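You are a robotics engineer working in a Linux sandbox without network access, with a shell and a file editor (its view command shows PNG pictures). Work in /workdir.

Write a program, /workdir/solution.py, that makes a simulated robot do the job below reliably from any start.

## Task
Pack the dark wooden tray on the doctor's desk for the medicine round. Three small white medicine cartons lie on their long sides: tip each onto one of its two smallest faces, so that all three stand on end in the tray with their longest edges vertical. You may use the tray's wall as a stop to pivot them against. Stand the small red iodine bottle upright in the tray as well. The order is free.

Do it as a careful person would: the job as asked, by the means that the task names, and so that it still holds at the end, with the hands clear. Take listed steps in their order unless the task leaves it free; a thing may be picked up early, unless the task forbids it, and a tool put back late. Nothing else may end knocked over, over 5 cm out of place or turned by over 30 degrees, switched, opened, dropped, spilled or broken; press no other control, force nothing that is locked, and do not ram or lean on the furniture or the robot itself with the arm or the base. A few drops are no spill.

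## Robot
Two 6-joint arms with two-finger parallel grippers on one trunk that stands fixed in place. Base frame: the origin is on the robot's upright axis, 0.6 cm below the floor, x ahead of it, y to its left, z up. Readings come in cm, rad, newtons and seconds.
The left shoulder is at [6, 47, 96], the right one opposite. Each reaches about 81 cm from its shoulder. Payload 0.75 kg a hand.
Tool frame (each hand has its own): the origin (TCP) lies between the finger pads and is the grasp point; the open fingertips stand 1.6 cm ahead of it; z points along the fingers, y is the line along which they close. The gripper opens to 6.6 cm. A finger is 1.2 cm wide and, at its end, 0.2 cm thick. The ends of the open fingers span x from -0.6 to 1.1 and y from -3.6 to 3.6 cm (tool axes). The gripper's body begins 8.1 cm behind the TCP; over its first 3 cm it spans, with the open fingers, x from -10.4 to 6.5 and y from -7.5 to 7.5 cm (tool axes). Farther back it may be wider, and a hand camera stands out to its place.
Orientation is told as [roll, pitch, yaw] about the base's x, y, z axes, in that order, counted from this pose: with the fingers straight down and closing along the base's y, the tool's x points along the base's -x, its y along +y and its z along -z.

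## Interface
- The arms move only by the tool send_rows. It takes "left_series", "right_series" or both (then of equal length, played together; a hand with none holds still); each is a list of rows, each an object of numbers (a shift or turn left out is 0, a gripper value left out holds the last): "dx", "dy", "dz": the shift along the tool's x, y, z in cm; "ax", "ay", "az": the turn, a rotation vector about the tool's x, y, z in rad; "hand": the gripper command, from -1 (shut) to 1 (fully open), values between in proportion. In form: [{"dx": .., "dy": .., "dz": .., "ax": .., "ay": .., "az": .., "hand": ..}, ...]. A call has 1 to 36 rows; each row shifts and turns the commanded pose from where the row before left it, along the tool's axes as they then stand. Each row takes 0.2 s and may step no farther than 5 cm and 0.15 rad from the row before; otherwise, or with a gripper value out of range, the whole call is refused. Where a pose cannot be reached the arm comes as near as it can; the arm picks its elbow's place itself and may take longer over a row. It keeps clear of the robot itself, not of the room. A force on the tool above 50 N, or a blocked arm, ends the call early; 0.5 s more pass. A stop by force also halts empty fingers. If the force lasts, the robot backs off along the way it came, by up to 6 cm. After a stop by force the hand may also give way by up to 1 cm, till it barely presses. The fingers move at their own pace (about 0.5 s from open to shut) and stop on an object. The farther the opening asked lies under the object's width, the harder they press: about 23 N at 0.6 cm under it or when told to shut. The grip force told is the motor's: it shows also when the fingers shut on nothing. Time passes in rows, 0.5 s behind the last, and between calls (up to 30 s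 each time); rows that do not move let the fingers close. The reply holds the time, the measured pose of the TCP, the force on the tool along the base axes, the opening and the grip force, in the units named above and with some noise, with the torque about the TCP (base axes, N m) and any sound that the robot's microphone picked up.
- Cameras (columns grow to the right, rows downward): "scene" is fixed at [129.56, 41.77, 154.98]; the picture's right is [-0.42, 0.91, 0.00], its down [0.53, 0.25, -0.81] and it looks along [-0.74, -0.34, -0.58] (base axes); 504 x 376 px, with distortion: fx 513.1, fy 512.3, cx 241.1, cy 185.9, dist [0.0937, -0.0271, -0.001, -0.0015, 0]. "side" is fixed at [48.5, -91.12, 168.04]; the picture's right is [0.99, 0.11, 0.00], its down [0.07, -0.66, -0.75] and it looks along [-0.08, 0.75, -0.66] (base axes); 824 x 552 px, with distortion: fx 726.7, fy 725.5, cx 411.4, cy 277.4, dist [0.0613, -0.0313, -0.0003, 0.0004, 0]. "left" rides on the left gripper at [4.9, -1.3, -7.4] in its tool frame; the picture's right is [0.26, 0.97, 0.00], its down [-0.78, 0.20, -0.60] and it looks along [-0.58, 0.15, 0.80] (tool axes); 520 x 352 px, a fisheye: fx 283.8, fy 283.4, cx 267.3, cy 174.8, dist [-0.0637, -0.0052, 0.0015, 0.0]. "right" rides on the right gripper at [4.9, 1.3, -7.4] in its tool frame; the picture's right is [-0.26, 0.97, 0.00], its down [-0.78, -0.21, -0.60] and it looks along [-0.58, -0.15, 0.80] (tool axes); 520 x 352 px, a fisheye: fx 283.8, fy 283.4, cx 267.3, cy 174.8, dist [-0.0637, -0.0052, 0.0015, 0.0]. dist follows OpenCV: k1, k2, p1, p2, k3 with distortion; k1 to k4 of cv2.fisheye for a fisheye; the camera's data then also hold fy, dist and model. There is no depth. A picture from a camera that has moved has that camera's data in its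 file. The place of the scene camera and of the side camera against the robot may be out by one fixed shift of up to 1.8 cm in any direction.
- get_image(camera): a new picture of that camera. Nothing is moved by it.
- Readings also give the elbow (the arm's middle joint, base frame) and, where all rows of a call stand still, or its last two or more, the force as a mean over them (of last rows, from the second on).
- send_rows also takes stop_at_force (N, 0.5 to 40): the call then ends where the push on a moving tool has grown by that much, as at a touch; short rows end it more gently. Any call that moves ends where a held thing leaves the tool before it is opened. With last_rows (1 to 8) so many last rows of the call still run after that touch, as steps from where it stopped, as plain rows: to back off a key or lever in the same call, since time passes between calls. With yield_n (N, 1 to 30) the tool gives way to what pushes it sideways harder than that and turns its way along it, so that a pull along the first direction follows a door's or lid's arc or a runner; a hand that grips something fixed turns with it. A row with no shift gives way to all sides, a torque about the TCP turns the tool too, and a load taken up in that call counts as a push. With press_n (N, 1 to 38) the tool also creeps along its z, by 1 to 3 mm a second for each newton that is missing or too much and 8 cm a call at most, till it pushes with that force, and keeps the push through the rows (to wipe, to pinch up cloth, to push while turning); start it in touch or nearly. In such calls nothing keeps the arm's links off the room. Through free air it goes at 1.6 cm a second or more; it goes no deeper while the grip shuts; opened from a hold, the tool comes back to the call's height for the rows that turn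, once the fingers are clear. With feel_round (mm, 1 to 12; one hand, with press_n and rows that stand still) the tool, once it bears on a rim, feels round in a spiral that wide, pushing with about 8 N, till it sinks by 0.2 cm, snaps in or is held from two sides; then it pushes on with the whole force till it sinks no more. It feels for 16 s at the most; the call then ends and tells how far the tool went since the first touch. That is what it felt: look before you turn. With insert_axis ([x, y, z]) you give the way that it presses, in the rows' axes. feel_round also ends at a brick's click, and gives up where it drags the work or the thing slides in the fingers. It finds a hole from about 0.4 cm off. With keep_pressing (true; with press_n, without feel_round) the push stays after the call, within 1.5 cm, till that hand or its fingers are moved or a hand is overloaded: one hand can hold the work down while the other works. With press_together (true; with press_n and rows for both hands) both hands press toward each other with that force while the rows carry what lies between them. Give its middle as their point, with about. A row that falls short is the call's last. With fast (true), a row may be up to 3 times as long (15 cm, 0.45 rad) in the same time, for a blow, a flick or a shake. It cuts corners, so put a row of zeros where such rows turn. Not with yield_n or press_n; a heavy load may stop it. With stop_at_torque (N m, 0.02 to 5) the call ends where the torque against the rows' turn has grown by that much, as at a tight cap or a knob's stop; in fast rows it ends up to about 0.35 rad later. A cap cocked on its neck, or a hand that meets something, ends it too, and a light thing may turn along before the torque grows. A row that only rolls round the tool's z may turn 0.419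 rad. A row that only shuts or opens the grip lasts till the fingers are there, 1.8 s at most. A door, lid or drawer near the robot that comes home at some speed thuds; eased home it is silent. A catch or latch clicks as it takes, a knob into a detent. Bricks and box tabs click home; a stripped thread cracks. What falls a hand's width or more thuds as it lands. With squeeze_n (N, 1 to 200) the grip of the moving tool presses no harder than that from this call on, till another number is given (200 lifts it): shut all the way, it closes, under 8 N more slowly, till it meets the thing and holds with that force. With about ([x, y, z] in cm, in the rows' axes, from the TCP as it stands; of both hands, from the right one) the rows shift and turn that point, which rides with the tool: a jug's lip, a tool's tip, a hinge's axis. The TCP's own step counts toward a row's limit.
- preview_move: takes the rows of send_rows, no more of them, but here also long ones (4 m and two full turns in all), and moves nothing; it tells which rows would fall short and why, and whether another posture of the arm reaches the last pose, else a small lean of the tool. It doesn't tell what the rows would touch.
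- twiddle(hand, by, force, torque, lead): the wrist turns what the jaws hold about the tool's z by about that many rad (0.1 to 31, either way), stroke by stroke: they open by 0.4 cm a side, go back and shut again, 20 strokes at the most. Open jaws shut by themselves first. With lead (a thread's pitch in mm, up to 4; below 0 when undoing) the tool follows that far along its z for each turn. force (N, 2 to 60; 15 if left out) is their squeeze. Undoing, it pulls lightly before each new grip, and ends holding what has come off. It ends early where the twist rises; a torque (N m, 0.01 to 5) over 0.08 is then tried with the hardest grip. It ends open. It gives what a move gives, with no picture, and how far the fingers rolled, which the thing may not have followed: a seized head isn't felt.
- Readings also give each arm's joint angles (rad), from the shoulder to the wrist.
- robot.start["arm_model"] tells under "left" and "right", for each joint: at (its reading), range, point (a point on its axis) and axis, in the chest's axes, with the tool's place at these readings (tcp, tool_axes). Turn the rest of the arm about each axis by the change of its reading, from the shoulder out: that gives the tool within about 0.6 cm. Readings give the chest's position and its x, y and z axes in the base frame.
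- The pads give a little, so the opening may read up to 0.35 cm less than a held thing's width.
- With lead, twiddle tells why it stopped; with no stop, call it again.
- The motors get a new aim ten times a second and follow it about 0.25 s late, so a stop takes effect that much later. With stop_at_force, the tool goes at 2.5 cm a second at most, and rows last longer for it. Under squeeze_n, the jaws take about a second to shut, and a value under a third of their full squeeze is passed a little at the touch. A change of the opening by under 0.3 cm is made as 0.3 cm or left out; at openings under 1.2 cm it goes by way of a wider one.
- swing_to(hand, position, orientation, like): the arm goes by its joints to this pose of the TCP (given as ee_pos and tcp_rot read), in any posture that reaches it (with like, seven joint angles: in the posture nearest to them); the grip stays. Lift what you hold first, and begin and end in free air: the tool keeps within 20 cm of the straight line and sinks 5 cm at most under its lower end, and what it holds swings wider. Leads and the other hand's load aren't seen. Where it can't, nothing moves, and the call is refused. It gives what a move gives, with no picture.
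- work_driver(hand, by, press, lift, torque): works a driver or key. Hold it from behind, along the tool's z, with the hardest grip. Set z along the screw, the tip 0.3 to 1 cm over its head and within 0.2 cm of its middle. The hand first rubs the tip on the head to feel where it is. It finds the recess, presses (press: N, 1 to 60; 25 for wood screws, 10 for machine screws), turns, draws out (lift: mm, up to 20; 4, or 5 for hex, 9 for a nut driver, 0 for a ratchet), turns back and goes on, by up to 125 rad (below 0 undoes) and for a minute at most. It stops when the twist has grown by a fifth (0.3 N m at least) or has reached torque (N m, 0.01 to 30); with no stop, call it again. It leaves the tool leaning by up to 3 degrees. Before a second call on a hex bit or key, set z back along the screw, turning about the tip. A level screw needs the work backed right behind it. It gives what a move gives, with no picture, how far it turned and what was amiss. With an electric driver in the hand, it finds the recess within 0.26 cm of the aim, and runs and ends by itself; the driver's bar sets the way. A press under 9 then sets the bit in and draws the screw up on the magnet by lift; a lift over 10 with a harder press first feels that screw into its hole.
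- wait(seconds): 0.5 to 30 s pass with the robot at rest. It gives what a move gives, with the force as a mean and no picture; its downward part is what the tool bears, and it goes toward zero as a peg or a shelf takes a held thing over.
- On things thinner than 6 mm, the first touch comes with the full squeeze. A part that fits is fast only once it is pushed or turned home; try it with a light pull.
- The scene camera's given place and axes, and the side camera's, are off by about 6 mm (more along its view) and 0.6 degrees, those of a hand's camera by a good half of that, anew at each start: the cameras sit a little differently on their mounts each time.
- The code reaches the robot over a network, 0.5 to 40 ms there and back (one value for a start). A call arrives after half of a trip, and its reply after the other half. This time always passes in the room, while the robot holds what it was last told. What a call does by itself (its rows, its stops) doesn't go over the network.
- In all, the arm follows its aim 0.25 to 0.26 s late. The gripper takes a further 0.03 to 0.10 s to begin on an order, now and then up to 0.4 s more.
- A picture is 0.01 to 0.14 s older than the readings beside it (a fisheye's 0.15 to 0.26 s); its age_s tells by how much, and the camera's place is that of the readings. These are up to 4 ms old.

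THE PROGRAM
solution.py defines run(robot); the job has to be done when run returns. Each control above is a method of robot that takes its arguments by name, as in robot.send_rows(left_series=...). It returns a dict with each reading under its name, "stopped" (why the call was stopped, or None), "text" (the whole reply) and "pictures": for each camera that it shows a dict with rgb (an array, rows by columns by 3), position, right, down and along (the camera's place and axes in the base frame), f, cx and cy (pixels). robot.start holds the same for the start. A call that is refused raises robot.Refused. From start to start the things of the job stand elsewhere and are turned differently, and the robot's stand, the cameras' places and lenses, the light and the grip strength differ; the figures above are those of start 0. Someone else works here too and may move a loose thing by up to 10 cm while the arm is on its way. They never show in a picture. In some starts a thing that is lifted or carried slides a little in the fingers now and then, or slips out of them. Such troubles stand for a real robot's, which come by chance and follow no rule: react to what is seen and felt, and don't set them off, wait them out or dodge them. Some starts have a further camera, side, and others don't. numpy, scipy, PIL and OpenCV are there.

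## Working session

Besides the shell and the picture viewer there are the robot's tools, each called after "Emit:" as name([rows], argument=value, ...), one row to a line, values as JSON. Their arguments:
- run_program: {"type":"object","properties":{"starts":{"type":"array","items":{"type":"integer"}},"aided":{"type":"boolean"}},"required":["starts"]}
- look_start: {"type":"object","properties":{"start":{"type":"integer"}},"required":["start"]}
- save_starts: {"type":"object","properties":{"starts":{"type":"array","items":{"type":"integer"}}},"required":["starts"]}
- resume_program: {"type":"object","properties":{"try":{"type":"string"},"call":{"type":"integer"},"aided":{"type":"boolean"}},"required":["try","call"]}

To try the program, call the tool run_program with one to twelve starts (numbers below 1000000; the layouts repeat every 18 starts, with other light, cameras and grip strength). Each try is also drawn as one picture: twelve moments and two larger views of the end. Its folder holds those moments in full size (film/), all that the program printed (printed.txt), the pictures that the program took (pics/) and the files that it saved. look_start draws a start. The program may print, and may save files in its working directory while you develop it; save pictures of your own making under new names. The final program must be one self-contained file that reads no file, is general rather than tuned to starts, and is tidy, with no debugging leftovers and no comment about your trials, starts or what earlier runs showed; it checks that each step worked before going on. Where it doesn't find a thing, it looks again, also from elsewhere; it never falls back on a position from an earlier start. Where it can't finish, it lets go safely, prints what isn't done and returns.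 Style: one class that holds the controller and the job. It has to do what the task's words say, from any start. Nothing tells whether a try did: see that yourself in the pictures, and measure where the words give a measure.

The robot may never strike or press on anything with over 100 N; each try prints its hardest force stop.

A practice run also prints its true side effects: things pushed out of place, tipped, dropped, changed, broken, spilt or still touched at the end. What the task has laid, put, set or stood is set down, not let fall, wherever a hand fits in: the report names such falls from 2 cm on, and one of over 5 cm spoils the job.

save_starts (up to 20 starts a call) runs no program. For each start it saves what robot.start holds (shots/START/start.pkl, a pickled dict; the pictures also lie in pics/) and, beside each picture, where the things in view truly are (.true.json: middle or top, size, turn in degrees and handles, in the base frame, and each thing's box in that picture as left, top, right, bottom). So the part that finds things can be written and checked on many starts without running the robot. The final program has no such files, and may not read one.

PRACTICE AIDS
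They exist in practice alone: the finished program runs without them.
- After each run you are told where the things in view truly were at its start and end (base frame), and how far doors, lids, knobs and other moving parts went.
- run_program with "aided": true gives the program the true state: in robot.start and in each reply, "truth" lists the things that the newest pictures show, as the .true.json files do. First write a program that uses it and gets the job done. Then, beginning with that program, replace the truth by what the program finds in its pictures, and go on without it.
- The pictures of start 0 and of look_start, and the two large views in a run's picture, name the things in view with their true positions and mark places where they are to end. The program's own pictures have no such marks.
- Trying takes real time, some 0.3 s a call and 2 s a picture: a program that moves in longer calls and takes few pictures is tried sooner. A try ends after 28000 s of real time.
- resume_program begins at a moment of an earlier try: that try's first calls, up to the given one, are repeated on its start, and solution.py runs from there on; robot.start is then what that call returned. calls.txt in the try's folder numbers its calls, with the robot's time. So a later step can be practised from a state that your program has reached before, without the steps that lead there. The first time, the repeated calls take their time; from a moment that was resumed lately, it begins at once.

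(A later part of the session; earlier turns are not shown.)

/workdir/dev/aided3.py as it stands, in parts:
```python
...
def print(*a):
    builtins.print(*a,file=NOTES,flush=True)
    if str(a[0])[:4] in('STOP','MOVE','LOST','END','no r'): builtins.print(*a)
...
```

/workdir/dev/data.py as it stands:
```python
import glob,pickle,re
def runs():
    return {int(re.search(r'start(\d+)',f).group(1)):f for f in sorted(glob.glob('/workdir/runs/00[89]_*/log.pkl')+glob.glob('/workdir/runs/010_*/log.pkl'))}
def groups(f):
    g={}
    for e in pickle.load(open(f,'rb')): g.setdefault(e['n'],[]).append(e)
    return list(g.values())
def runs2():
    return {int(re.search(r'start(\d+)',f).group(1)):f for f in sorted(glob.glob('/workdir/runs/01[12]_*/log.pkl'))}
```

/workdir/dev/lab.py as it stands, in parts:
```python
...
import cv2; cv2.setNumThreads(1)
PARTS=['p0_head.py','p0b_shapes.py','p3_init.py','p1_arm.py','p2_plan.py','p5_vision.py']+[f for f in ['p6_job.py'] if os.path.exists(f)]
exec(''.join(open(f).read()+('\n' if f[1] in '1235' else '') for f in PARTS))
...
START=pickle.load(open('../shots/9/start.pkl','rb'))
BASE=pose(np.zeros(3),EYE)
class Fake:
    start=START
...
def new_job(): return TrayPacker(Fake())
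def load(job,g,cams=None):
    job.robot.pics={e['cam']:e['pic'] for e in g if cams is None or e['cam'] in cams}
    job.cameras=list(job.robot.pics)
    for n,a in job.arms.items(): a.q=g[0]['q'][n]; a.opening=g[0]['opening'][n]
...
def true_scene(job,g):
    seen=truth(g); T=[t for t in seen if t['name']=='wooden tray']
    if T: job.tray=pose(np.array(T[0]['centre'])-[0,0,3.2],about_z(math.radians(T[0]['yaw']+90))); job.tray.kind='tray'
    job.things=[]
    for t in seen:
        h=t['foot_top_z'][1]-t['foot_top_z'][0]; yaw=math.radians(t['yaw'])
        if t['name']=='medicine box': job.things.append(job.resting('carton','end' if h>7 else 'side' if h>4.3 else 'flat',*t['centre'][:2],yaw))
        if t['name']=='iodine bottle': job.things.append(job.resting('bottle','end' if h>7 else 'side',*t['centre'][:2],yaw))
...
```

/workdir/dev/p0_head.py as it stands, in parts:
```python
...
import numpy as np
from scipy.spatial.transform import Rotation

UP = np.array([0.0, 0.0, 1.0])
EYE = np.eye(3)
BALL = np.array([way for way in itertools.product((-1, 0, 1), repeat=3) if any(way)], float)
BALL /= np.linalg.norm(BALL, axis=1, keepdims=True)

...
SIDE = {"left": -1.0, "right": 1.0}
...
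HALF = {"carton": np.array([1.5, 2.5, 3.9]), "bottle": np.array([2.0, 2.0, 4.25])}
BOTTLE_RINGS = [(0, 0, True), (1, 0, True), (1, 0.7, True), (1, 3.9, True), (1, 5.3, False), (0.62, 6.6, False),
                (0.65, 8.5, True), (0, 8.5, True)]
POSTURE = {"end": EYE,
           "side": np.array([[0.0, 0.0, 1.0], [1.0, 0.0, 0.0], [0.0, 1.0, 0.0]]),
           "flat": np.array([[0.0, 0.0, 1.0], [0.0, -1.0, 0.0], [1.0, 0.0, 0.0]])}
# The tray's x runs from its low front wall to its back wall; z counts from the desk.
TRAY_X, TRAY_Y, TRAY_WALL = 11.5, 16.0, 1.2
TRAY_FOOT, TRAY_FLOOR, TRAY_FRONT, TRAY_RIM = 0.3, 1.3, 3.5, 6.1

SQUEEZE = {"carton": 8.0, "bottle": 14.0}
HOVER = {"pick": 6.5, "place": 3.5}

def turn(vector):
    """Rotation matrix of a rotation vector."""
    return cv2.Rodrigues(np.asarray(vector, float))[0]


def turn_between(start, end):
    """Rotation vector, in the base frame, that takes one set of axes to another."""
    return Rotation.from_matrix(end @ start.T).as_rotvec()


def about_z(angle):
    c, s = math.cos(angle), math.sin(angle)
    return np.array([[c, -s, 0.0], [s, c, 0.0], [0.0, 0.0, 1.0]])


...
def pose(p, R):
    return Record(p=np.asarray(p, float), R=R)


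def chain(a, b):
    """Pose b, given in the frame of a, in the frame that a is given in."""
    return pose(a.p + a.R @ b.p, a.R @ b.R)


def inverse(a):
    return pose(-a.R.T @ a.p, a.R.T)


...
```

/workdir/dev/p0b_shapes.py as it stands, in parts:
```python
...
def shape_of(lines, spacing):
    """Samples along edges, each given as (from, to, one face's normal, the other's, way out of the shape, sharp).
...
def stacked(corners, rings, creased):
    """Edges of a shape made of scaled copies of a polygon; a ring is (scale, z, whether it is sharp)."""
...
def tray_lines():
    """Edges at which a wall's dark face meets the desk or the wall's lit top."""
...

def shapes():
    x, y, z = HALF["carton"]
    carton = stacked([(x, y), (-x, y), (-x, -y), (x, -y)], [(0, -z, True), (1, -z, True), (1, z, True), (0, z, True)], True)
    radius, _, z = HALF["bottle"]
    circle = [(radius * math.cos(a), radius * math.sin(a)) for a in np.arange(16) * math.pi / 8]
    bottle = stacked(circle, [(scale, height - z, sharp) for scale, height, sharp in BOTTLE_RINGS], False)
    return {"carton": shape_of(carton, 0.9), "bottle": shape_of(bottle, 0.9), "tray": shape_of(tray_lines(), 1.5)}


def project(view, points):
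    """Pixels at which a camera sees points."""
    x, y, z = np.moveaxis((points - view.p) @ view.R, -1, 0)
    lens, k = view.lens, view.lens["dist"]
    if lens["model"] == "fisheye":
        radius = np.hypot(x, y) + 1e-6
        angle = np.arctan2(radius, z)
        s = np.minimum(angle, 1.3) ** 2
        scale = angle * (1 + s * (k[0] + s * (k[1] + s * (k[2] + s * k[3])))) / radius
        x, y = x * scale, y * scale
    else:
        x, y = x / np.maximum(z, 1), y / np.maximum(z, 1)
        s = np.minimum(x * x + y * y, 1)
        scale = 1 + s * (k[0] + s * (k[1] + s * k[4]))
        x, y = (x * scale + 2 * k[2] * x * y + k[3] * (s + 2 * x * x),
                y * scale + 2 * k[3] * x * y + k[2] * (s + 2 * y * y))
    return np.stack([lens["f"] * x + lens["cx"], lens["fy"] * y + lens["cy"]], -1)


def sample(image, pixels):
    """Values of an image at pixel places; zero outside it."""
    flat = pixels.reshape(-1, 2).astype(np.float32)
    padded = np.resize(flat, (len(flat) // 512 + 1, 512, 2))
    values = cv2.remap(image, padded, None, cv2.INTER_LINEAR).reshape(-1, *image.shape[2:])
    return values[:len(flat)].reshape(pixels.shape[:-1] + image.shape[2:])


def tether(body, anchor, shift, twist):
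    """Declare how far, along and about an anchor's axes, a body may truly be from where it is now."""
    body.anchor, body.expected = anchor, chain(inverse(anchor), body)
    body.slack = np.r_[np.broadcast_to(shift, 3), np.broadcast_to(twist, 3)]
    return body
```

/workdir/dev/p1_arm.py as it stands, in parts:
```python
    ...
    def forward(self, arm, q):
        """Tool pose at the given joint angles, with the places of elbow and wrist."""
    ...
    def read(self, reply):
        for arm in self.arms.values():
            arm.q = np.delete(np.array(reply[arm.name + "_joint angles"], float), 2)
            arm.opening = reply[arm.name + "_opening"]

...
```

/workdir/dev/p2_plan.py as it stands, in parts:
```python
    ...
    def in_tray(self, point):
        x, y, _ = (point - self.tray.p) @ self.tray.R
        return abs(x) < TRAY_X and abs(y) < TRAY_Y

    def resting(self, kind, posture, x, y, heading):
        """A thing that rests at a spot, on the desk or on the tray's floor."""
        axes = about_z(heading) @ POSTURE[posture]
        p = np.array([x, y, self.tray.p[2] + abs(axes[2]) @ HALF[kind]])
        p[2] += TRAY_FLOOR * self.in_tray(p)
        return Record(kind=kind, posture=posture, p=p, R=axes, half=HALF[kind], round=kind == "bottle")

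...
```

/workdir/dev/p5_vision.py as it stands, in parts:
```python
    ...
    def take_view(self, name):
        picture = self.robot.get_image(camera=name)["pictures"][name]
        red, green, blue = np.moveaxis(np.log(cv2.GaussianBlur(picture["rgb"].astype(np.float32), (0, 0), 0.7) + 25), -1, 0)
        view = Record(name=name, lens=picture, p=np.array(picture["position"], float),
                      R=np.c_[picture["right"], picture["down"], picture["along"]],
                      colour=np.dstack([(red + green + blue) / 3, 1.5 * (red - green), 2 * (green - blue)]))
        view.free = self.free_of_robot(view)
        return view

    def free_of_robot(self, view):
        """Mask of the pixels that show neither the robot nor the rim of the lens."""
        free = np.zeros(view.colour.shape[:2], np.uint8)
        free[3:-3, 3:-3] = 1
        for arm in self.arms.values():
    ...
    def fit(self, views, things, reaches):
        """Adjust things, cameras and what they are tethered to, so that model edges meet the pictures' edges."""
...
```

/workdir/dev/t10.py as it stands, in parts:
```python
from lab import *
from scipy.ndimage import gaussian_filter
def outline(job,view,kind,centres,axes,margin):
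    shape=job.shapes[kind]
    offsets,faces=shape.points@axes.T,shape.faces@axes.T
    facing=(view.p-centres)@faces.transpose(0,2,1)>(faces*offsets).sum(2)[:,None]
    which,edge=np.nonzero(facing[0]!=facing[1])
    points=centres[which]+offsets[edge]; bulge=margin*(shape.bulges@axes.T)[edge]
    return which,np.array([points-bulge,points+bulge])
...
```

View /workdir/v/a.png

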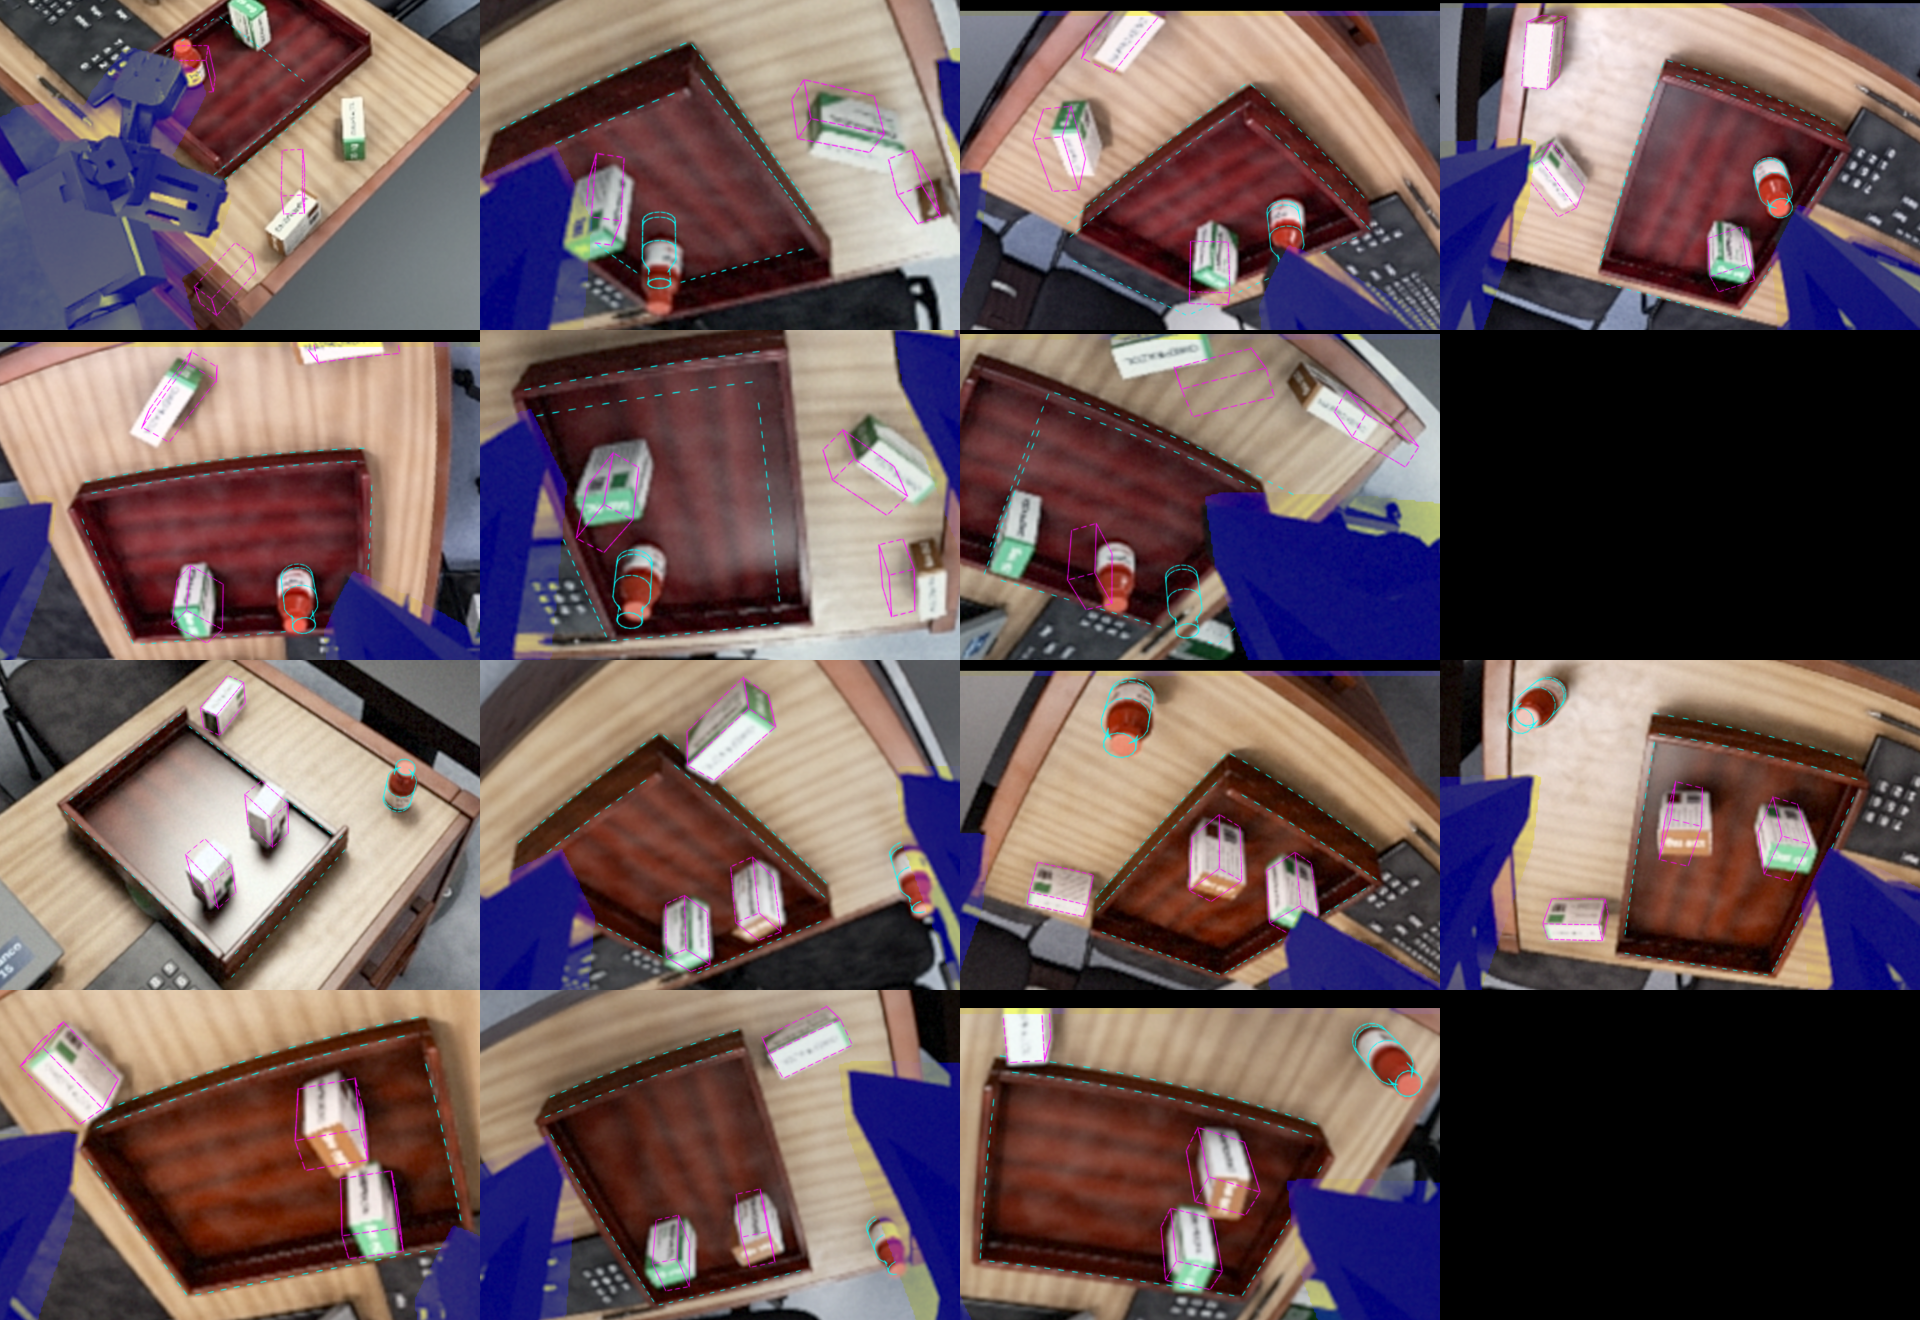

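```bash
cd /workdir/dev; python - <<'EOF'
s=open('p0b_shapes.py').read()
a=s.index("def shapes():"); b=s.index("def project(")
s=s[:a]+'''def skin_of(patches):
    """Patches of a surface, each given as (point, normal, whether it is red rather than pale)."""
    points, normals, red = map(np.array, zip(*patches))
    return Record(points=points, normals=normals, red=red)


def shapes():
    x, y, z = HALF["carton"]
    rings = [(0, -z, True), (1, -z, True), (1, z, True), (0, z, True)]
    carton = shape_of(stacked([(x, y), (-x, y), (-x, -y), (x, -y)], rings, True), 0.9)
    carton.skin = skin_of([((way * a, way * b, height), way * normal, False) for way in (-1, 1) for height in (-2.4, 0, 2.4)
                           for a, b, normal in ((x, -1.3, EYE[0]), (x, 1.3, EYE[0]), (0, y, EYE[1]))])
    radius, _, z = HALF["bottle"]
    circle = [about_z(angle)[0] for angle in np.arange(16) * math.pi / 8]
    rings = [(scale, height - z, sharp) for scale, height, sharp in BOTTLE_RINGS]
    bottle = shape_of(stacked([radius * way[:2] for way in circle], rings, False), 0.9)
    bottle.skin = skin_of([(out * way + (height - z) * UP, way + rise * UP, red) for way in circle[::2] for out, height, rise, red
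                           in ((radius, 1.6, 0, False), (radius, 3.0, 0, False), (1.7, 5.7, 0.5, True), (1.2, 7.7, 0.3, True))])
    return {"carton": carton, "bottle": bottle, "tray": shape_of(tray_lines(), 1.5)}


def ramp(values, low, high):
    """-1 up to low, 1 from high on, and in proportion between."""
    return np.clip(2 * (values - low) / (high - low) - 1, -1, 1)


'''+s[b:]
open('p0b_shapes.py','w').write(s)
s=open('p0_head.py').read()
s=s.replace("EYE = np.eye(3)\n","EYE = np.eye(3)\nBASE = Record(p=np.zeros(3), R=EYE)\n")
open('p0_head.py','w').write(s)
s=open('p5_vision.py').read()
s=s.replace('''        view.free = self.free_of_robot(view)
        return view
''','''        view.free = self.free_of_robot(view)
        view.both = np.dstack([view.colour, view.free])
        if name not in SIDE:
            return tether(view, BASE, 1.0, 0.01)
        arm = self.arms[name]
        return tether(view, tether(self.forward(arm, arm.q), BASE, 0.8, 0.05), 0.25, 0.006)
''')
s+='''
    # ------------------------------------------------------------------ searching

    def paint(self, view):
        """Mark how pale, and how red, each pixel is when compared with the desk round the tray."""
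        spots = np.array([(x, y, 0) for x in range(-24, 10) for y in range(-22, 23) if x < -14 or abs(y) > 18])
        colours = sample(view.both, project(view, self.tray.p + spots @ self.tray.R.T))
        seen = colours[colours[:, 3] > 0.99]
        desk = np.median(seen if len(seen) > 30 else view.both[view.free > 0], axis=0)
        light, red, yellow, _ = np.moveaxis(view.both - desk, -1, 0)
        view.marks = np.dstack([np.minimum(ramp(-red - 0.4 * yellow, 0.02, 0.25), ramp(light - 1.5 * red, -0.7, -0.2)),
                                np.minimum(ramp(red, 0.05, 0.4), ramp(light + 0.6 * red, -0.9, -0.1)), view.free])

    def likeness(self, view, kind, centres, axes, margin):
        """For a shape at many poses: the sums and counts of how well a picture bears out its outline and colours."""
        shape, count = self.shapes[kind], len(centres)
        eyes = np.einsum("ni,nij->nj", view.p - centres, axes)
        facing = eyes @ shape.faces.transpose(0, 2, 1) > (shape.faces * shape.points).sum(axis=2)[:, None]
        which, edge = np.nonzero(facing[0] != facing[1])
        inner, outer = (sample(view.both, project(view, np.float32(
            (centres[:, None] + (shape.points + way * shape.bulges) @ axes.transpose(0, 2, 1))[which, edge])))
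            for way in (-margin, margin))
        seen, step = np.minimum(inner[:, 3], outer[:, 3]) > 0.99, (inner - outer)[:, :3]
        if kind == "tray":
            clear = ramp(step[:, 1] - 0.5 * step[:, 0], -0.6, 0.6)
            return np.array([np.bincount(which, seen * clear, count), np.bincount(which, seen, count)])
        clear = 1 - 2 / (1 + (step ** 2).sum(axis=1) / 0.25 ** 2)
        marks = sample(view.marks, project(view, centres[:, None] + shape.skin.points @ axes.transpose(0, 2, 1)))
        shown = np.maximum(eyes @ shape.skin.normals.T / np.linalg.norm(eyes, axis=1)[:, None] - 0.15, 0) * (marks[..., 2] > 0.99)
        return np.array([np.bincount(which, seen * clear, count), np.bincount(which, seen, count),
                         (shown * np.where(shape.skin.red, marks[..., 1], marks[..., 0])).sum(axis=1), shown.sum(axis=1)])

    def find_tray(self, views):
        """Search the space in front of the robot for the tray's dark outline."""
        steps, headings = np.arange(-24, 24.1, 2.0), np.arange(-5, 6) * 0.1
        spots = np.array([(heading, 55 + x, y, DESK_HEIGHT) for heading in headings for x in steps for y in steps])
        axes, total = np.array([about_z(heading) for heading in spots[:, 0]]), 0
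        for view in views:
            good, seen = sum(self.likeness(view, "tray", spots[:, 1:], axes, margin) for margin in (1.0, 3.0))
            blur = 2.5 if view.name in SIDE else 0.8
            total += np.log(gaussian_filter(np.exp(20 * good / (seen + 60)).reshape(len(headings), len(steps), -1),
                                            (0.4 * blur, blur, blur)))
        self.tray = Record(kind="tray", p=spots[total.argmax(), 1:], R=axes[total.argmax()])

    def aim(self, view, spread):
        """Turn a camera, by up to a few times spread, till it has the tray where its picture shows it."""
        draws = np.random.default_rng(0).normal(size=(700, 3)) * [1, 1, 0.5]
        best = np.zeros((1, 3))
        for size, margin in ((spread, 3.0), (0.04, 1.5), (0.015, 0.7)):
            twists = best[np.arange(len(draws)) % len(best)] + size * draws
            turns = Rotation.from_rotvec(twists @ view.R.T).as_matrix()
            good, seen = self.likeness(view, "tray", view.p + (self.tray.p - view.p) @ turns,
                                       turns.transpose(0, 2, 1) @ self.tray.R, margin)
            scores = good / (seen + 30) - 0.01 * (twists ** 2).sum(axis=1) / spread ** 2
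            best = twists[np.argsort(-scores)[:7]]
        view.R = turn(view.R @ best[0]) @ view.R
        return scores.max()

    def register(self, views):
        """Find the tray, and with it where the cameras truly were."""
        self.things = []
        self.find_tray(views)
        tether(self.tray, BASE, [99, 99, 2], [1e-4, 1e-4, 9])
        hand_views = [view for view in views if view.name in SIDE]
        for view in hand_views:
            self.aim(view, 0.12)
        self.fit(hand_views, [self.tray], [1.5, 1, 1, 0.7, 0.5])
        sc = [self.aim(view, 0.03) for view in views]
        self.fit(views, [self.tray], [1, 0.7, 0.5, 0.3, 0.2, 0.2])
        for view in views:
            self.paint(view)
        return sc
'''
open('p5_vision.py','w').write(s)
s=open('p0_head.py').read()
s=s.replace("from scipy.spatial","from scipy.ndimage import gaussian_filter\nfrom scipy.spatial").replace("\nSQUEEZE =","DESK_HEIGHT = 74.0\n\nSQUEEZE =")
open('p0_head.py','w').write(s)
s=open('lab.py').read()
s=s.replace("BASE=pose(np.zeros(3),EYE)\n","")
s+='''
def views_of(job,g,skip=()):
    out=[]
    for e in g:
        if e['cam'] not in skip: load(job,[e]); out.append(job.take_view(e['cam']))
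    return out
def surveys(f): return [g for g in groups(f) if g[0]['tag']=='survey']
from multiprocessing import Pool
def pmap(f,args):
    with Pool(2) as p:
        for o in p.imap(f,args):
            if o: print(o,flush=True)
'''
open('lab.py','w').write(s)
EOF
cat > t17.py <<'EOF'
from lab import *
R=runs2()
def one(a):
    s,i=a; G=surveys(R[s])
    if i>=len(G): return
    job=new_job(); views=views_of(job,G[i],['side']); true_scene(job,G[i]); T=job.tray; t0=time.time()
    sc=job.register(views)
    return f"{s} {i} {time.time()-t0:.1f} {np.array(sc)} {job.tray.p-T.p} {np.degrees(turn_between(T.R,job.tray.R))[2]:.1f}"
pmap(one,[(s,i) for s in R for i in (0,2,4)])
EOF
time python t17.py
```

```text
20 0 2.7 [0.53 0.52 0.47 0.38 0.58 0.36 0.49] [-0.14  0.41 -1.21] -0.7
20 2 2.6 [0.53 0.5  0.43 0.41 0.58 0.37 0.57] [-0.06  0.33 -0.7 ] -1.2
21 0 2.6 [0.49 0.51 0.5  0.42 0.57 0.61 0.52] [-1.48  0.05  0.09] -2.0
21 2 2.6 [0.4  0.52 0.41 0.42 0.53 0.59 0.38] [-1.51  0.32 -0.46] -2.2
21 4 2.6 [0.51 0.46 0.46 0.42 0.57 0.55 0.57] [-1.79 -0.06  0.38] -2.3
22 0 2.6 [0.65 0.47 0.48 0.61 0.56 0.58 0.54] [-1.68  0.23  0.51] -0.1
22 2 2.5 [0.62 0.42 0.52 0.61 0.54 0.57 0.54] [-1.94  0.08  1.18] -0.1
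22 4 2.6 [0.62 0.44 0.5  0.62 0.52 0.38 0.54] [-1.72  0.06  1.  ] 0.1
23 0 2.7 [0.62 0.44 0.49 0.42 0.52 0.38 0.53] [-0.13 -0.04 -1.07] -0.6
23 2 2.8 [0.57 0.39 0.41 0.42 0.47 0.36 0.48] [-0.78  0.06 -1.03] -0.5
23 4 2.6 [0.63 0.43 0.48 0.43 0.56 0.37 0.55] [-0.57  0.16 -0.76] -0.8
24 0 2.7 [0.62 0.38 0.45 0.42 0.47 0.34 0.47] [ 0.02  0.22 -0.19] 0.3
24 2 2.6 [0.61 0.35 0.4  0.41 0.44 0.32 0.46] [0.25 0.1  0.25] 0.4
25 0 2.4 [0.54 0.58 0.47 0.59 0.56 0.41 0.62] [-1.22 -0.42 -0.  ] -0.3
25 2 2.6 [0.56 0.53 0.43 0.58 0.54 0.44 0.6 ] [-1.1  -0.17 -0.23] -0.3
25 4 2.4 [0.56 0.52 0.46 0.58 0.57 0.43 0.61] [-1.3  -0.16 -0.3 ] -0.3
26 0 2.5 [0.54 0.43 0.5  0.41 0.56 0.28 0.58] [-0.63  0.22  1.03] -0.8
26 2 2.6 [0.53 0.45 0.47 0.43 0.53 0.27 0.56] [-1.1   0.13  0.83] -1.1
26 4 2.7 [0.55 0.46 0.48 0.42 0.6  0.25 0.59] [-1.2   0.06  1.02] -1.1
27 0 2.7 [0.58 0.42 0.5  0.67 0.56 0.34 0.53] [-0.04  0.43  0.2 ] -1.0
27 2 2.5 [0.53 0.45 0.47 0.62 0.56 0.34 0.57] [-0.68  0.03  0.11] -0.9
27 4 2.4 [0.5  0.48 0.46 0.43 0.54 0.35 0.58] [-0.38 -0.12 -0.66] -1.0
28 0 2.5 [0.6  0.46 0.5  0.41 0.58 0.37 0.58] [-0.31 -0.47 -0.3 ] 0.1
28 2 2.4 [0.59 0.44 0.48 0.42 0.51 0.38 0.51] [-0.84 -0.48 -0.13] 0.2
28 4 2.5 [0.53 0.45 0.55 0.43 0.51 0.37 0.5 ] [-0.57 -0.75 -0.54] 0.4
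29 0 2.5 [0.53 0.45 0.53 0.45 0.59 0.52 0.6 ] [-1.24 -0.15  0.26] -0.4
29 2 2.6 [0.55 0.45 0.54 0.44 0.54 0.42 0.61] [-0.71 -0.43 -0.55] 0.0
29 4 2.5 [0.58 0.49 0.59 0.48 0.56 0.46 0.64] [-0.94 -0.05 -0.1 ] 0.0
30 0 2.5 [0.61 0.47 0.5  0.43 0.56 0.59 0.57] [-1.25 -0.17  0.09] -0.2
30 2 2.4 [0.61 0.44 0.51 0.69 0.58 0.52 0.55] [-1.17  0.53  0.35] -0.3
30 4 2.3 [0.61 0.44 0.5  0.42 0.57 0.55 0.56] [-1.7   0.02  0.39] -0.4
31 0 2.5 [0.54 0.54 0.47 0.36 0.58 0.33 0.57] [0.04 0.7  0.78] 0.9
31 2 2.5 [0.53 0.46 0.46 0.35 0.5  0.34 0.53] [-0.28  0.38  0.89] 0.7
31 4 2.4 [0.53 0.52 0.53 0.4  0.51 0.35 0.55] [0.01 0.43 0.81] 0.8
32 0 2.6 [0.41 0.45 0.54 0.45 0.61 0.57 0.57] [-0.71 -0.02 -0.21] -0.4
32 2 2.5 [0.42 0.44 0.47 0.44 0.58 0.5  0.57] [-0.85  0.21 -0.62] -0.5
32 4 2.6 [0.39 0.44 0.49 0.44 0.58 0.54 0.58] [-0.81  0.23 -0.04] -0.5
33 0 2.5 [0.5  0.43 0.5  0.4  0.58 0.32 0.57] [-0.79  0.13  0.18] 0.3
33 2 2.6 [0.45 0.4  0.46 0.43 0.53 0.29 0.55] [-1.39 -0.19  0.25] 0.4
33 4 2.7 [0.44 0.41 0.51 0.43 0.57 0.29 0.57] [-1.14  0.39  0.62] 0.3
real	0m53.161s
user	1m34.017s
sys	0m9.937s
```

```bash
cd /workdir/dev; cat >> p5_vision.py <<'EOF'

    def rate(self, views, kind, posture, spots, margin):
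        """How well the pictures show a resting thing at each spot (x, y, heading), from 0 to 1."""
        axes = Rotation.from_rotvec(spots[:, 2:] * UP).as_matrix() @ POSTURE[posture]
        centres = np.c_[spots[:, :2], np.full(len(spots), self.tray.p[2] + abs(POSTURE[posture][2]) @ HALF[kind])]
        centres[:, 2] += TRAY_FLOOR * self.in_tray(centres)
        return self.belief(sum(self.likeness(view, kind, centres, axes, margin) for view in views))

    @staticmethod
    def belief(likeness):
        clear, edges, fitting, patches = likeness
        return (clear + edges) / (2 * edges + 50) * (fitting + patches) / (2 * patches + 6)

    def best_spot(self, views, kind, posture, spots):
        """The likeliest resting place near the best few of these spots: (belief, spot)."""
        draws = np.random.default_rng(0).normal(size=(160, 3)) * [1, 1, 0.25]
        spots = spots[np.argsort(-self.rate(views, kind, posture, spots, 0.8))[:8]]
        for size, margin in ((0.7, 0.6), (0.3, 0.45)):
            spots = np.vstack([spots, np.resize(spots, draws.shape) + size * draws])
            beliefs = self.rate(views, kind, posture, spots, margin)
            spots = spots[np.argsort(-beliefs)[:4]]
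        return beliefs.max(), spots[0]

    def find_things(self, views):
        """Find the cartons and the bottle, the plainest first; each is then blanked out in the pictures."""
        area = [(x, y, 0) for x in np.arange(-35, TRAY_X, 1.5) for y in np.arange(-28, 31, 1.5)]
        area, shortlists = self.tray.p + area @ self.tray.R.T, {}
        for kind, posture, count, arc in SEARCHES:
            spots = np.array([(x, y, heading) for x, y, _ in area for heading in np.arange(count) * arc / count])
            shortlists[kind, posture] = spots[np.argsort(-self.rate(views, kind, posture, spots, 0.8))[:len(spots) // 20]]
        views = [Record(**{**vars(view), "both": view.both.copy(), "marks": view.marks.copy()}) for view in views]
        missing = ["carton"] * 3 + ["bottle"]
        while missing:
            found = [(*self.best_spot(views, kind, posture, spots), kind, posture)
                     for (kind, posture), spots in shortlists.items() if kind in missing]
            belief, spot, kind, posture = max(found, key=lambda option: option[0])
            thing = self.resting(kind, posture, *spot)
            thing.found = sorted(found, key=lambda option: -option[0])
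            self.things.append(thing)
            missing.remove(kind)
            for view in views:
                hull = cv2.convexHull(np.int32(project(view, thing.p + 1.08 * self.shapes[kind].points @ thing.R.T)))
                blank = cv2.fillConvexPoly(np.zeros_like(view.free), hull, 1) > 0
                view.both[blank] = view.marks[blank] = 0
EOF
python - <<'EOF'
s=open('p2_plan.py').read()
s=s.replace('''        x, y, _ = (point - self.tray.p) @ self.tray.R
        return abs(x) < TRAY_X and abs(y) < TRAY_Y''','''        x, y, _ = ((point - self.tray.p) @ self.tray.R).T
        return (abs(x) < TRAY_X) & (abs(y) < TRAY_Y)''')
open('p2_plan.py','w').write(s)
s=open('p0_head.py').read()
s=s.replace("# The tray's x runs",'''# What to search the pictures for: kind, posture, and so many headings over this arc.
SEARCHES = [("carton", "side", 6, math.pi), ("carton", "end", 4, math.pi), ("carton", "flat", 4, math.pi),
            ("bottle", "end", 1, 0.0), ("bottle", "side", 12, 2 * math.pi)]
# The tray's x runs''')
open('p0_head.py','w').write(s)
EOF
cat > t18.py <<'EOF'
from lab import *
R={**runs(),**runs2()}
def registered(s,i,skip):
    f=f'/tmp/reg_{s}_{i}_{len(skip)}.pkl'; G=surveys(R[s])
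    if i>=len(G): return None
    job=new_job(); views=views_of(job,G[i],skip); true_scene(job,G[i]); T=job.tray; things=job.things
    if os.path.exists(f):
        job.tray,P=pickle.load(open(f,'rb')); job.tray.anchor=BASE; job.things=[]
        for v,(a,b) in zip(views,P):
            v.p,v.R=a.p,a.R
            if v.anchor is not BASE: v.anchor.p,v.anchor.R=b.p,b.R
            job.paint(v)
    else:
        job.register(views); pickle.dump((job.tray,[(pose(v.p,v.R),pose(v.anchor.p,v.anchor.R)) for v in views]),open(f,'wb'))
    return job,views,T,things
def one(a):
    s,i=a; r=registered(s,i,['side'])
    if not r: return
    job,views,T,things=r; t0=time.time()
    job.find_things(views); out=[]
    for t in job.things:
        p=chain(T,chain(inverse(job.tray),t)).p
        o=min((o for o in things if o.kind==t.kind),key=lambda o:np.linalg.norm((o.p-p)[:2]))
        e=np.linalg.norm((o.p-p)[:2]); riv=[f[0] for f in t.found[1:] if np.linalg.norm(f[1][:2]-t.p[:2])<4]
        out.append(f"{t.kind[0]}{t.posture[0]}{'!!' if e>1.8 or o.posture!=t.posture else '  '}{e:.1f} {t.found[0][0]:.2f}/{max(riv+[0]):.2f}")
    return f"{s:2} {i} {time.time()-t0:.1f}s "+' | '.join(out)
if __name__=='__main__': pmap(one,[(s,int(i)) for s in runs2() for i in sys.argv[1:]])
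EOF
time python t18.py 0 2 4
```

```text
20 0 4.1s cs  0.5 0.55/0.41 | be  0.3 0.53/0.00 | cs  0.5 0.45/0.33 | cs  0.3 0.40/0.26
20 2 4.4s ce  0.5 0.66/0.00 | ce  0.4 0.57/0.49 | be  0.1 0.50/0.00 | cs  0.4 0.40/0.00
21 0 4.1s cs  0.4 0.56/0.44 | cs  0.4 0.55/0.38 | be  0.3 0.47/0.26 | cs  0.4 0.42/0.34
21 2 4.2s ce  0.5 0.69/0.57 | be  0.5 0.63/0.26 | cs  0.4 0.54/0.39 | cs  0.4 0.39/0.31
21 4 4.2s ce  0.3 0.72/0.00 | ce  0.1 0.71/0.56 | ce  0.2 0.66/0.34 | be  0.2 0.64/0.26
22 0 4.2s cs  0.4 0.54/0.38 | cs  0.4 0.50/0.32 | cs  0.4 0.48/0.40 | be  0.4 0.43/0.00
22 2 4.2s ce  0.1 0.62/0.40 | ce  0.2 0.53/0.26 | cs  0.8 0.50/0.38 | be  0.6 0.39/0.00
22 4 4.1s ce  0.1 0.62/0.41 | ce  0.2 0.53/0.27 | cs  0.6 0.52/0.37 | be  0.6 0.39/0.00
23 0 3.8s cs  0.2 0.59/0.49 | be  0.3 0.53/0.00 | cs  0.2 0.51/0.43 | cs  0.2 0.44/0.26
23 2 4.0s ce  0.2 0.66/0.42 | ce  0.2 0.60/0.33 | cs  0.3 0.56/0.47 | be  0.2 0.48/0.00
23 4 3.9s cf  0.3 0.67/0.61 | ce  0.4 0.66/0.47 | ce  0.1 0.61/0.40 | be  0.1 0.59/0.00
24 0 4.0s cs  0.2 0.61/0.50 | cs  0.3 0.59/0.46 | be  0.2 0.50/0.00 | cs  0.2 0.49/0.34
24 2 3.6s bs  0.2 0.65/0.25 | cf  0.3 0.61/0.00 | cs  0.2 0.57/0.45 | ce  0.5 0.47/0.38
25 0 3.6s be  0.0 0.49/0.00 | cs  0.4 0.48/0.38 | cs  0.3 0.45/0.00 | cs  0.7 0.43/0.34
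25 2 3.7s bs  0.2 0.64/0.00 | ce  0.1 0.49/0.00 | cs  0.6 0.45/0.33 | cs  0.8 0.44/0.32
25 4 4.0s ce  0.4 0.65/0.39 | bs  0.3 0.64/0.00 | cs  0.8 0.47/0.30 | ce  0.4 0.45/0.30
26 0 3.8s be  0.3 0.62/0.00 | cs  0.3 0.59/0.45 | cs  0.1 0.56/0.42 | cs  0.4 0.49/0.37
26 2 3.8s ce  0.1 0.70/0.42 | be  0.1 0.67/0.00 | cs  0.5 0.56/0.40 | cs  0.2 0.50/0.33
26 4 4.1s ce  0.1 0.74/0.51 | ce  0.5 0.67/0.40 | ce  0.1 0.64/0.48 | be  0.1 0.64/0.00
27 0 3.9s cs  0.2 0.50/0.00 | be  0.8 0.47/0.34 | cs  0.3 0.45/0.36 | cs  0.1 0.41/0.31
27 2 4.2s ce  0.2 0.59/0.34 | cs  0.4 0.48/0.33 | ce  0.4 0.47/0.26 | be  0.4 0.40/0.00
27 4 3.7s bs  0.2 0.63/0.30 | ce  0.4 0.56/0.42 | ce  0.1 0.55/0.38 | ce  0.6 0.48/0.29
28 0 4.1s cs  0.4 0.58/0.44 | cs  0.1 0.54/0.40 | be  0.2 0.53/0.00 | cs  0.4 0.51/0.38
28 2 4.0s ce  0.1 0.59/0.38 | cs  0.2 0.56/0.40 | ce  0.7 0.51/0.38 | be  0.4 0.46/0.00
28 4 3.9s ce  0.2 0.68/0.52 | be  0.1 0.63/0.00 | ce  0.8 0.61/0.51 | ce  0.6 0.49/0.34
29 0 3.9s cs  0.5 0.64/0.52 | be  0.4 0.60/0.00 | cs  0.2 0.56/0.38 | cs  0.5 0.51/0.35
29 2 3.8s cf  0.5 0.76/0.63 | be  0.3 0.63/0.00 | cs  0.1 0.57/0.00 | cf!!0.6 0.57/0.52
29 4 3.8s ce  0.4 0.74/0.37 | cf  0.5 0.72/0.62 | cf  0.3 0.68/0.57 | be  0.2 0.62/0.26
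30 0 3.9s cs  0.7 0.50/0.39 | be  0.2 0.49/0.00 | cs  0.2 0.48/0.36 | cs  0.5 0.44/0.27
30 2 4.1s cf  0.3 0.72/0.62 | ce  0.1 0.52/0.29 | be  0.2 0.46/0.00 | cs  0.5 0.45/0.37
30 4 3.9s cf  0.4 0.67/0.53 | be  0.3 0.57/0.00 | ce  0.1 0.54/0.39 | ce  0.2 0.45/0.31
31 0 4.0s cs  0.1 0.64/0.50 | cs  0.3 0.64/0.50 | cs  0.1 0.58/0.45 | be  0.2 0.58/0.27
31 2 4.1s cs  0.3 0.66/0.46 | ce  0.5 0.64/0.36 | cs  0.3 0.57/0.44 | be  0.2 0.55/0.26
31 4 3.8s ce  0.3 0.75/0.00 | be  0.2 0.69/0.00 | cs  0.2 0.57/0.45 | ce  0.5 0.56/0.47
32 0 4.1s cs  0.0 0.58/0.00 | cs  0.2 0.54/0.43 | cs  0.4 0.51/0.32 | be  0.2 0.49/0.00
32 2 4.1s cf  0.3 0.69/0.60 | ce  0.2 0.58/0.38 | cs  0.3 0.57/0.39 | be  0.2 0.49/0.00
32 4 4.2s ce  0.8 0.65/0.36 | cf  0.5 0.63/0.55 | be  0.2 0.61/0.00 | ce  0.3 0.55/0.39
33 0 3.9s cs  0.8 0.64/0.57 | be  0.4 0.56/0.00 | cs  0.6 0.55/0.40 | cs  0.5 0.53/0.42
33 2 3.9s ce  0.6 0.72/0.57 | ce  0.5 0.65/0.56 | be  0.4 0.54/0.00 | cs  0.6 0.52/0.42
33 4 3.9s ce  0.4 0.70/0.00 | cf  0.5 0.63/0.58 | be  0.2 0.63/0.00 | ce  0.4 0.62/0.51
real	2m11.076s
user	3m53.423s
sys	0m22.545s
```

```bash
cd /workdir/dev; cat > t19.py <<'EOF'
from t18 import *
def surveyed(s,i,skip):
    r=registered(s,i,skip)
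    if not r: return
    job,views,T,things=r; f=f'/tmp/det_{s}_{i}_{len(skip)}.pkl'
    if os.path.exists(f): job.things=pickle.load(open(f,'rb'))
    else: job.find_things(views); pickle.dump(job.things,open(f,'wb'))
    for t in job.things: tether(t,job.tray,[2,2,0.1],[0.02,0.02,0.5])
    job.fit(views,[job.tray]+job.things,[0.5,0.4,0.3,0.2,0.15,0.1])
    return r
def one(a):
    s,i=a; t0=time.time(); r=surveyed(s,i,['side'])
    if not r: return
    job,views,T,things=r; out=[]
    for t in job.things:
        q=chain(T,chain(inverse(job.tray),t))
        o=min((o for o in things if o.kind==t.kind),key=lambda o:np.linalg.norm((o.p-q.p)[:2]))
        ang=np.degrees(np.arcsin(np.cross(o.R[:,2],q.R[:,2])[2])) if t.posture!='end' and not t.round else 0
        b=job.belief(sum(job.likeness(v,t.kind,t.p[None],t.R[None],0.4) for v in views))[0]
        out.append(f"{t.kind[0]}{t.posture[0]} {' '.join(f'{x:4.1f}' for x in q.p-o.p)} {ang:2.0f} {b:.2f}")
    return f"{s:2} {i} {time.time()-t0:.1f}s {' '.join(f'{x:4.1f}' for x in job.tray.p-T.p)} {np.degrees(turn_between(T.R,job.tray.R))[2]:4.1f} || "+' | '.join(out)
if __name__=='__main__': pmap(one,[(s,int(i)) for s in runs2() for i in sys.argv[1:]])
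EOF
time python t19.py 0 2
```

```text
20 0 4.4s  0.3  0.5 -0.6 -0.5 || cs  0.1 -0.5  0.0 -1 0.56 | be  0.0  0.0  0.0  0 0.56 | cs  0.1 -0.4  0.0  0 0.48 | cs -0.1 -0.4  0.0  0 0.41
20 2 4.7s  0.3  0.4 -0.1 -0.9 || ce  0.3 -0.1  0.0  0 0.65 | ce -0.0  0.1 -0.0  0 0.59 | be  0.1 -0.1  0.0  0 0.54 | cs  0.1 -0.3 -0.0  0 0.40
21 0 4.4s -0.8 -0.0 -0.1 -0.7 || cs  0.0 -0.1  0.0 -0 0.63 | cs  0.1 -0.0  0.0 -0 0.57 | be  0.2  0.0  0.0  0 0.55 | cs  0.1  0.2 -0.0  1 0.45
21 2 4.2s -0.9  0.2 -0.1 -0.6 || ce  0.1 -0.1 -0.1  0 0.72 | be  0.3 -0.0  0.1  0 0.70 | cs  0.2  0.0  0.0 -0 0.59 | cs  0.1  0.2  0.0  0 0.41
22 0 4.4s -1.0 -0.1  0.2  0.2 || cs  0.2  0.1  0.0  0 0.53 | cs  0.4  0.1  0.0  1 0.53 | cs  0.1  0.1  0.0 -1 0.53 | be  0.2  0.1  0.1  0 0.44
22 2 4.3s -1.2  0.0  0.4  0.1 || ce  0.0  0.1 -0.1  0 0.63 | ce  0.1  0.1 -0.1  0 0.54 | cs  0.3  0.2 -0.0  1 0.51 | be  0.2  0.0  0.1  0 0.40
23 0 4.3s  0.1  0.1 -0.9 -0.6 || cs  0.1 -0.1  0.0 -0 0.59 | be -0.1  0.1  0.0  0 0.55 | cs  0.2 -0.1  0.0  0 0.49 | cs -0.1 -0.4 -0.0 -1 0.43
23 2 4.5s  0.2  0.2 -0.6 -0.5 || ce  0.2  0.1 -0.0  0 0.68 | ce -0.1  0.1 -0.0  0 0.62 | cs  0.1 -0.2  0.0 -0 0.58 | be -0.1  0.0  0.0  0 0.54
24 0 4.4s -0.0  0.1 -0.4 -0.2 || cs  0.2 -0.0  0.0 -0 0.62 | cs  0.1 -0.1  0.0  1 0.60 | be -0.0 -0.1  0.0  0 0.55 | cs -0.0 -0.2 -0.0 -0 0.52
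24 2 4.1s -0.1  0.2  0.1 -0.2 || bs  0.0  0.0 -0.1  0 0.66 | cf  0.3 -0.2  0.0  1 0.62 | cs  0.3 -0.0  0.0 -0 0.57 | ce -0.3  0.5  0.0  0 0.45
25 0 4.2s -0.4 -0.2 -0.1 -0.2 || be -0.1 -0.2  0.0  0 0.53 | cs  0.1 -0.3  0.0 -1 0.52 | cs  0.1 -0.2 -0.0 -1 0.45 | cs  0.2 -0.3  0.1 -1 0.48
25 2 4.0s -0.5 -0.1 -0.3 -0.5 || bs  0.1  0.1 -0.1  0 0.66 | ce  0.2  0.2 -0.0  0 0.52 | cs  0.2 -0.3  0.0 -1 0.48 | cs  0.4 -0.4  0.0 -1 0.45
26 0 4.0s -0.6 -0.1  0.5 -0.9 || be -0.0 -0.1 -0.0  0 0.62 | cs  0.1 -0.0 -0.0  1 0.58 | cs  0.1 -0.1 -0.0 -0 0.54 | cs  0.0 -0.0 -0.0  1 0.51
26 2 4.1s -0.8  0.0  0.8 -0.9 || ce -0.0  0.0 -0.1  0 0.69 | be -0.0 -0.0  0.1  0 0.64 | cs  0.2  0.0 -0.0  0 0.58 | cs  0.1  0.0  0.0  0 0.48
27 0 4.3s  0.3  0.0  0.1 -1.1 || cs -0.1  0.0 -0.0  1 0.47 | be -0.2  0.2  0.0  0 0.45 | cs  0.1 -0.0 -0.0  0 0.45 | cs  0.1 -0.1  0.0 -0 0.44
27 2 4.2s -0.2 -0.3 -0.0 -0.7 || ce  0.1 -0.1 -0.0  0 0.58 | cs  0.2 -0.1  0.0  0 0.49 | ce -0.1 -0.1 -0.1  0 0.47 | be -0.1 -0.0  0.0  0 0.42
28 0 4.3s  0.2 -0.5 -0.5 -0.1 || cs -0.0 -0.0 -0.0  0 0.62 | cs -0.2 -0.0 -0.0 -0 0.56 | be -0.1  0.1  0.0  0 0.57 | cs -0.1 -0.0 -0.0 -0 0.54
28 2 4.4s  0.1 -0.6 -0.3  0.0 || ce -0.2 -0.1 -0.1  0 0.59 | cs -0.0 -0.1 -0.0  0 0.63 | ce -0.1  0.2  0.0  0 0.45 | be  0.1  0.0  0.0  0 0.50
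29 0 4.2s -0.4 -0.2 -0.1  0.1 || cs  0.1 -0.0  0.0  1 0.64 | be  0.1  0.1  0.1  0 0.66 | cs  0.0 -0.1  0.1  0 0.59 | cs  0.0 -0.1 -0.0  0 0.51
29 2 4.2s -0.5 -0.3 -0.4  0.0 || cf -0.0  0.1 -0.0 -0 0.77 | be  0.1  0.1  0.1  0 0.68 | cs  0.1 -0.1  0.0  0 0.57 | cf  0.4 -0.2 -1.0  5 0.48
30 0 4.0s -0.6 -0.1  0.1  0.2 || cs  0.2 -0.0  0.0  1 0.50 | be  0.1 -0.1  0.0  0 0.56 | cs  0.1 -0.1  0.0 -1 0.51 | cs  0.1 -0.0 -0.0  0 0.46
30 2 4.4s -0.3  0.6  0.5  0.1 || cf  0.1 -0.1 -0.0 -2 0.73 | ce  0.0 -0.0 -0.1  0 0.51 | be  0.0  0.0  0.0  0 0.47 | cs  0.2 -0.1  0.0  1 0.45
31 0 4.4s -0.0  0.7  0.1  0.9 || cs  0.0  0.0  0.0 -0 0.64 | cs -0.1 -0.0  0.0  0 0.64 | cs  0.1 -0.1 -0.0 -0 0.58 | be  0.3 -0.1  0.0  0 0.54
31 2 4.4s -0.2  0.7  0.2  1.0 || cs  0.2 -0.1  0.0  0 0.66 | ce -0.0 -0.3 -0.0  0 0.56 | cs  0.2 -0.2 -0.0 -1 0.58 | be  0.3 -0.2 -0.0  0 0.55
32 0 4.3s -0.3  0.4 -0.5 -0.2 || cs  0.1 -0.3  0.0  1 0.61 | cs  0.1 -0.3  0.0  1 0.60 | cs  0.2 -0.4  0.0 -0 0.57 | be -0.1 -0.3 -0.0  0 0.56
32 2 4.2s -0.7  0.3 -0.4 -0.5 || cf  0.0  0.1 -0.0 -1 0.69 | ce  0.1 -0.1  0.0  0 0.57 | cs  0.2 -0.3  0.0  1 0.58 | be -0.0 -0.3  0.0  0 0.54
33 0 4.1s -0.2  0.1 -0.2  0.1 || cs  0.0  0.1  0.0  1 0.66 | be  0.1  0.1  0.0  0 0.59 | cs -0.1  0.1 -0.0  0 0.56 | cs  0.1  0.2  0.0 -0 0.53
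33 2 4.2s -0.3 -0.1  0.0  0.3 || ce  0.1  0.1 -0.0  0 0.69 | ce -0.1 -0.1 -0.0  0 0.64 | be  0.2  0.1  0.1  0 0.57 | cs  0.1  0.2 -0.0 -0 0.54
real	1m0.548s
user	1m46.968s
sys	0m10.969s
```

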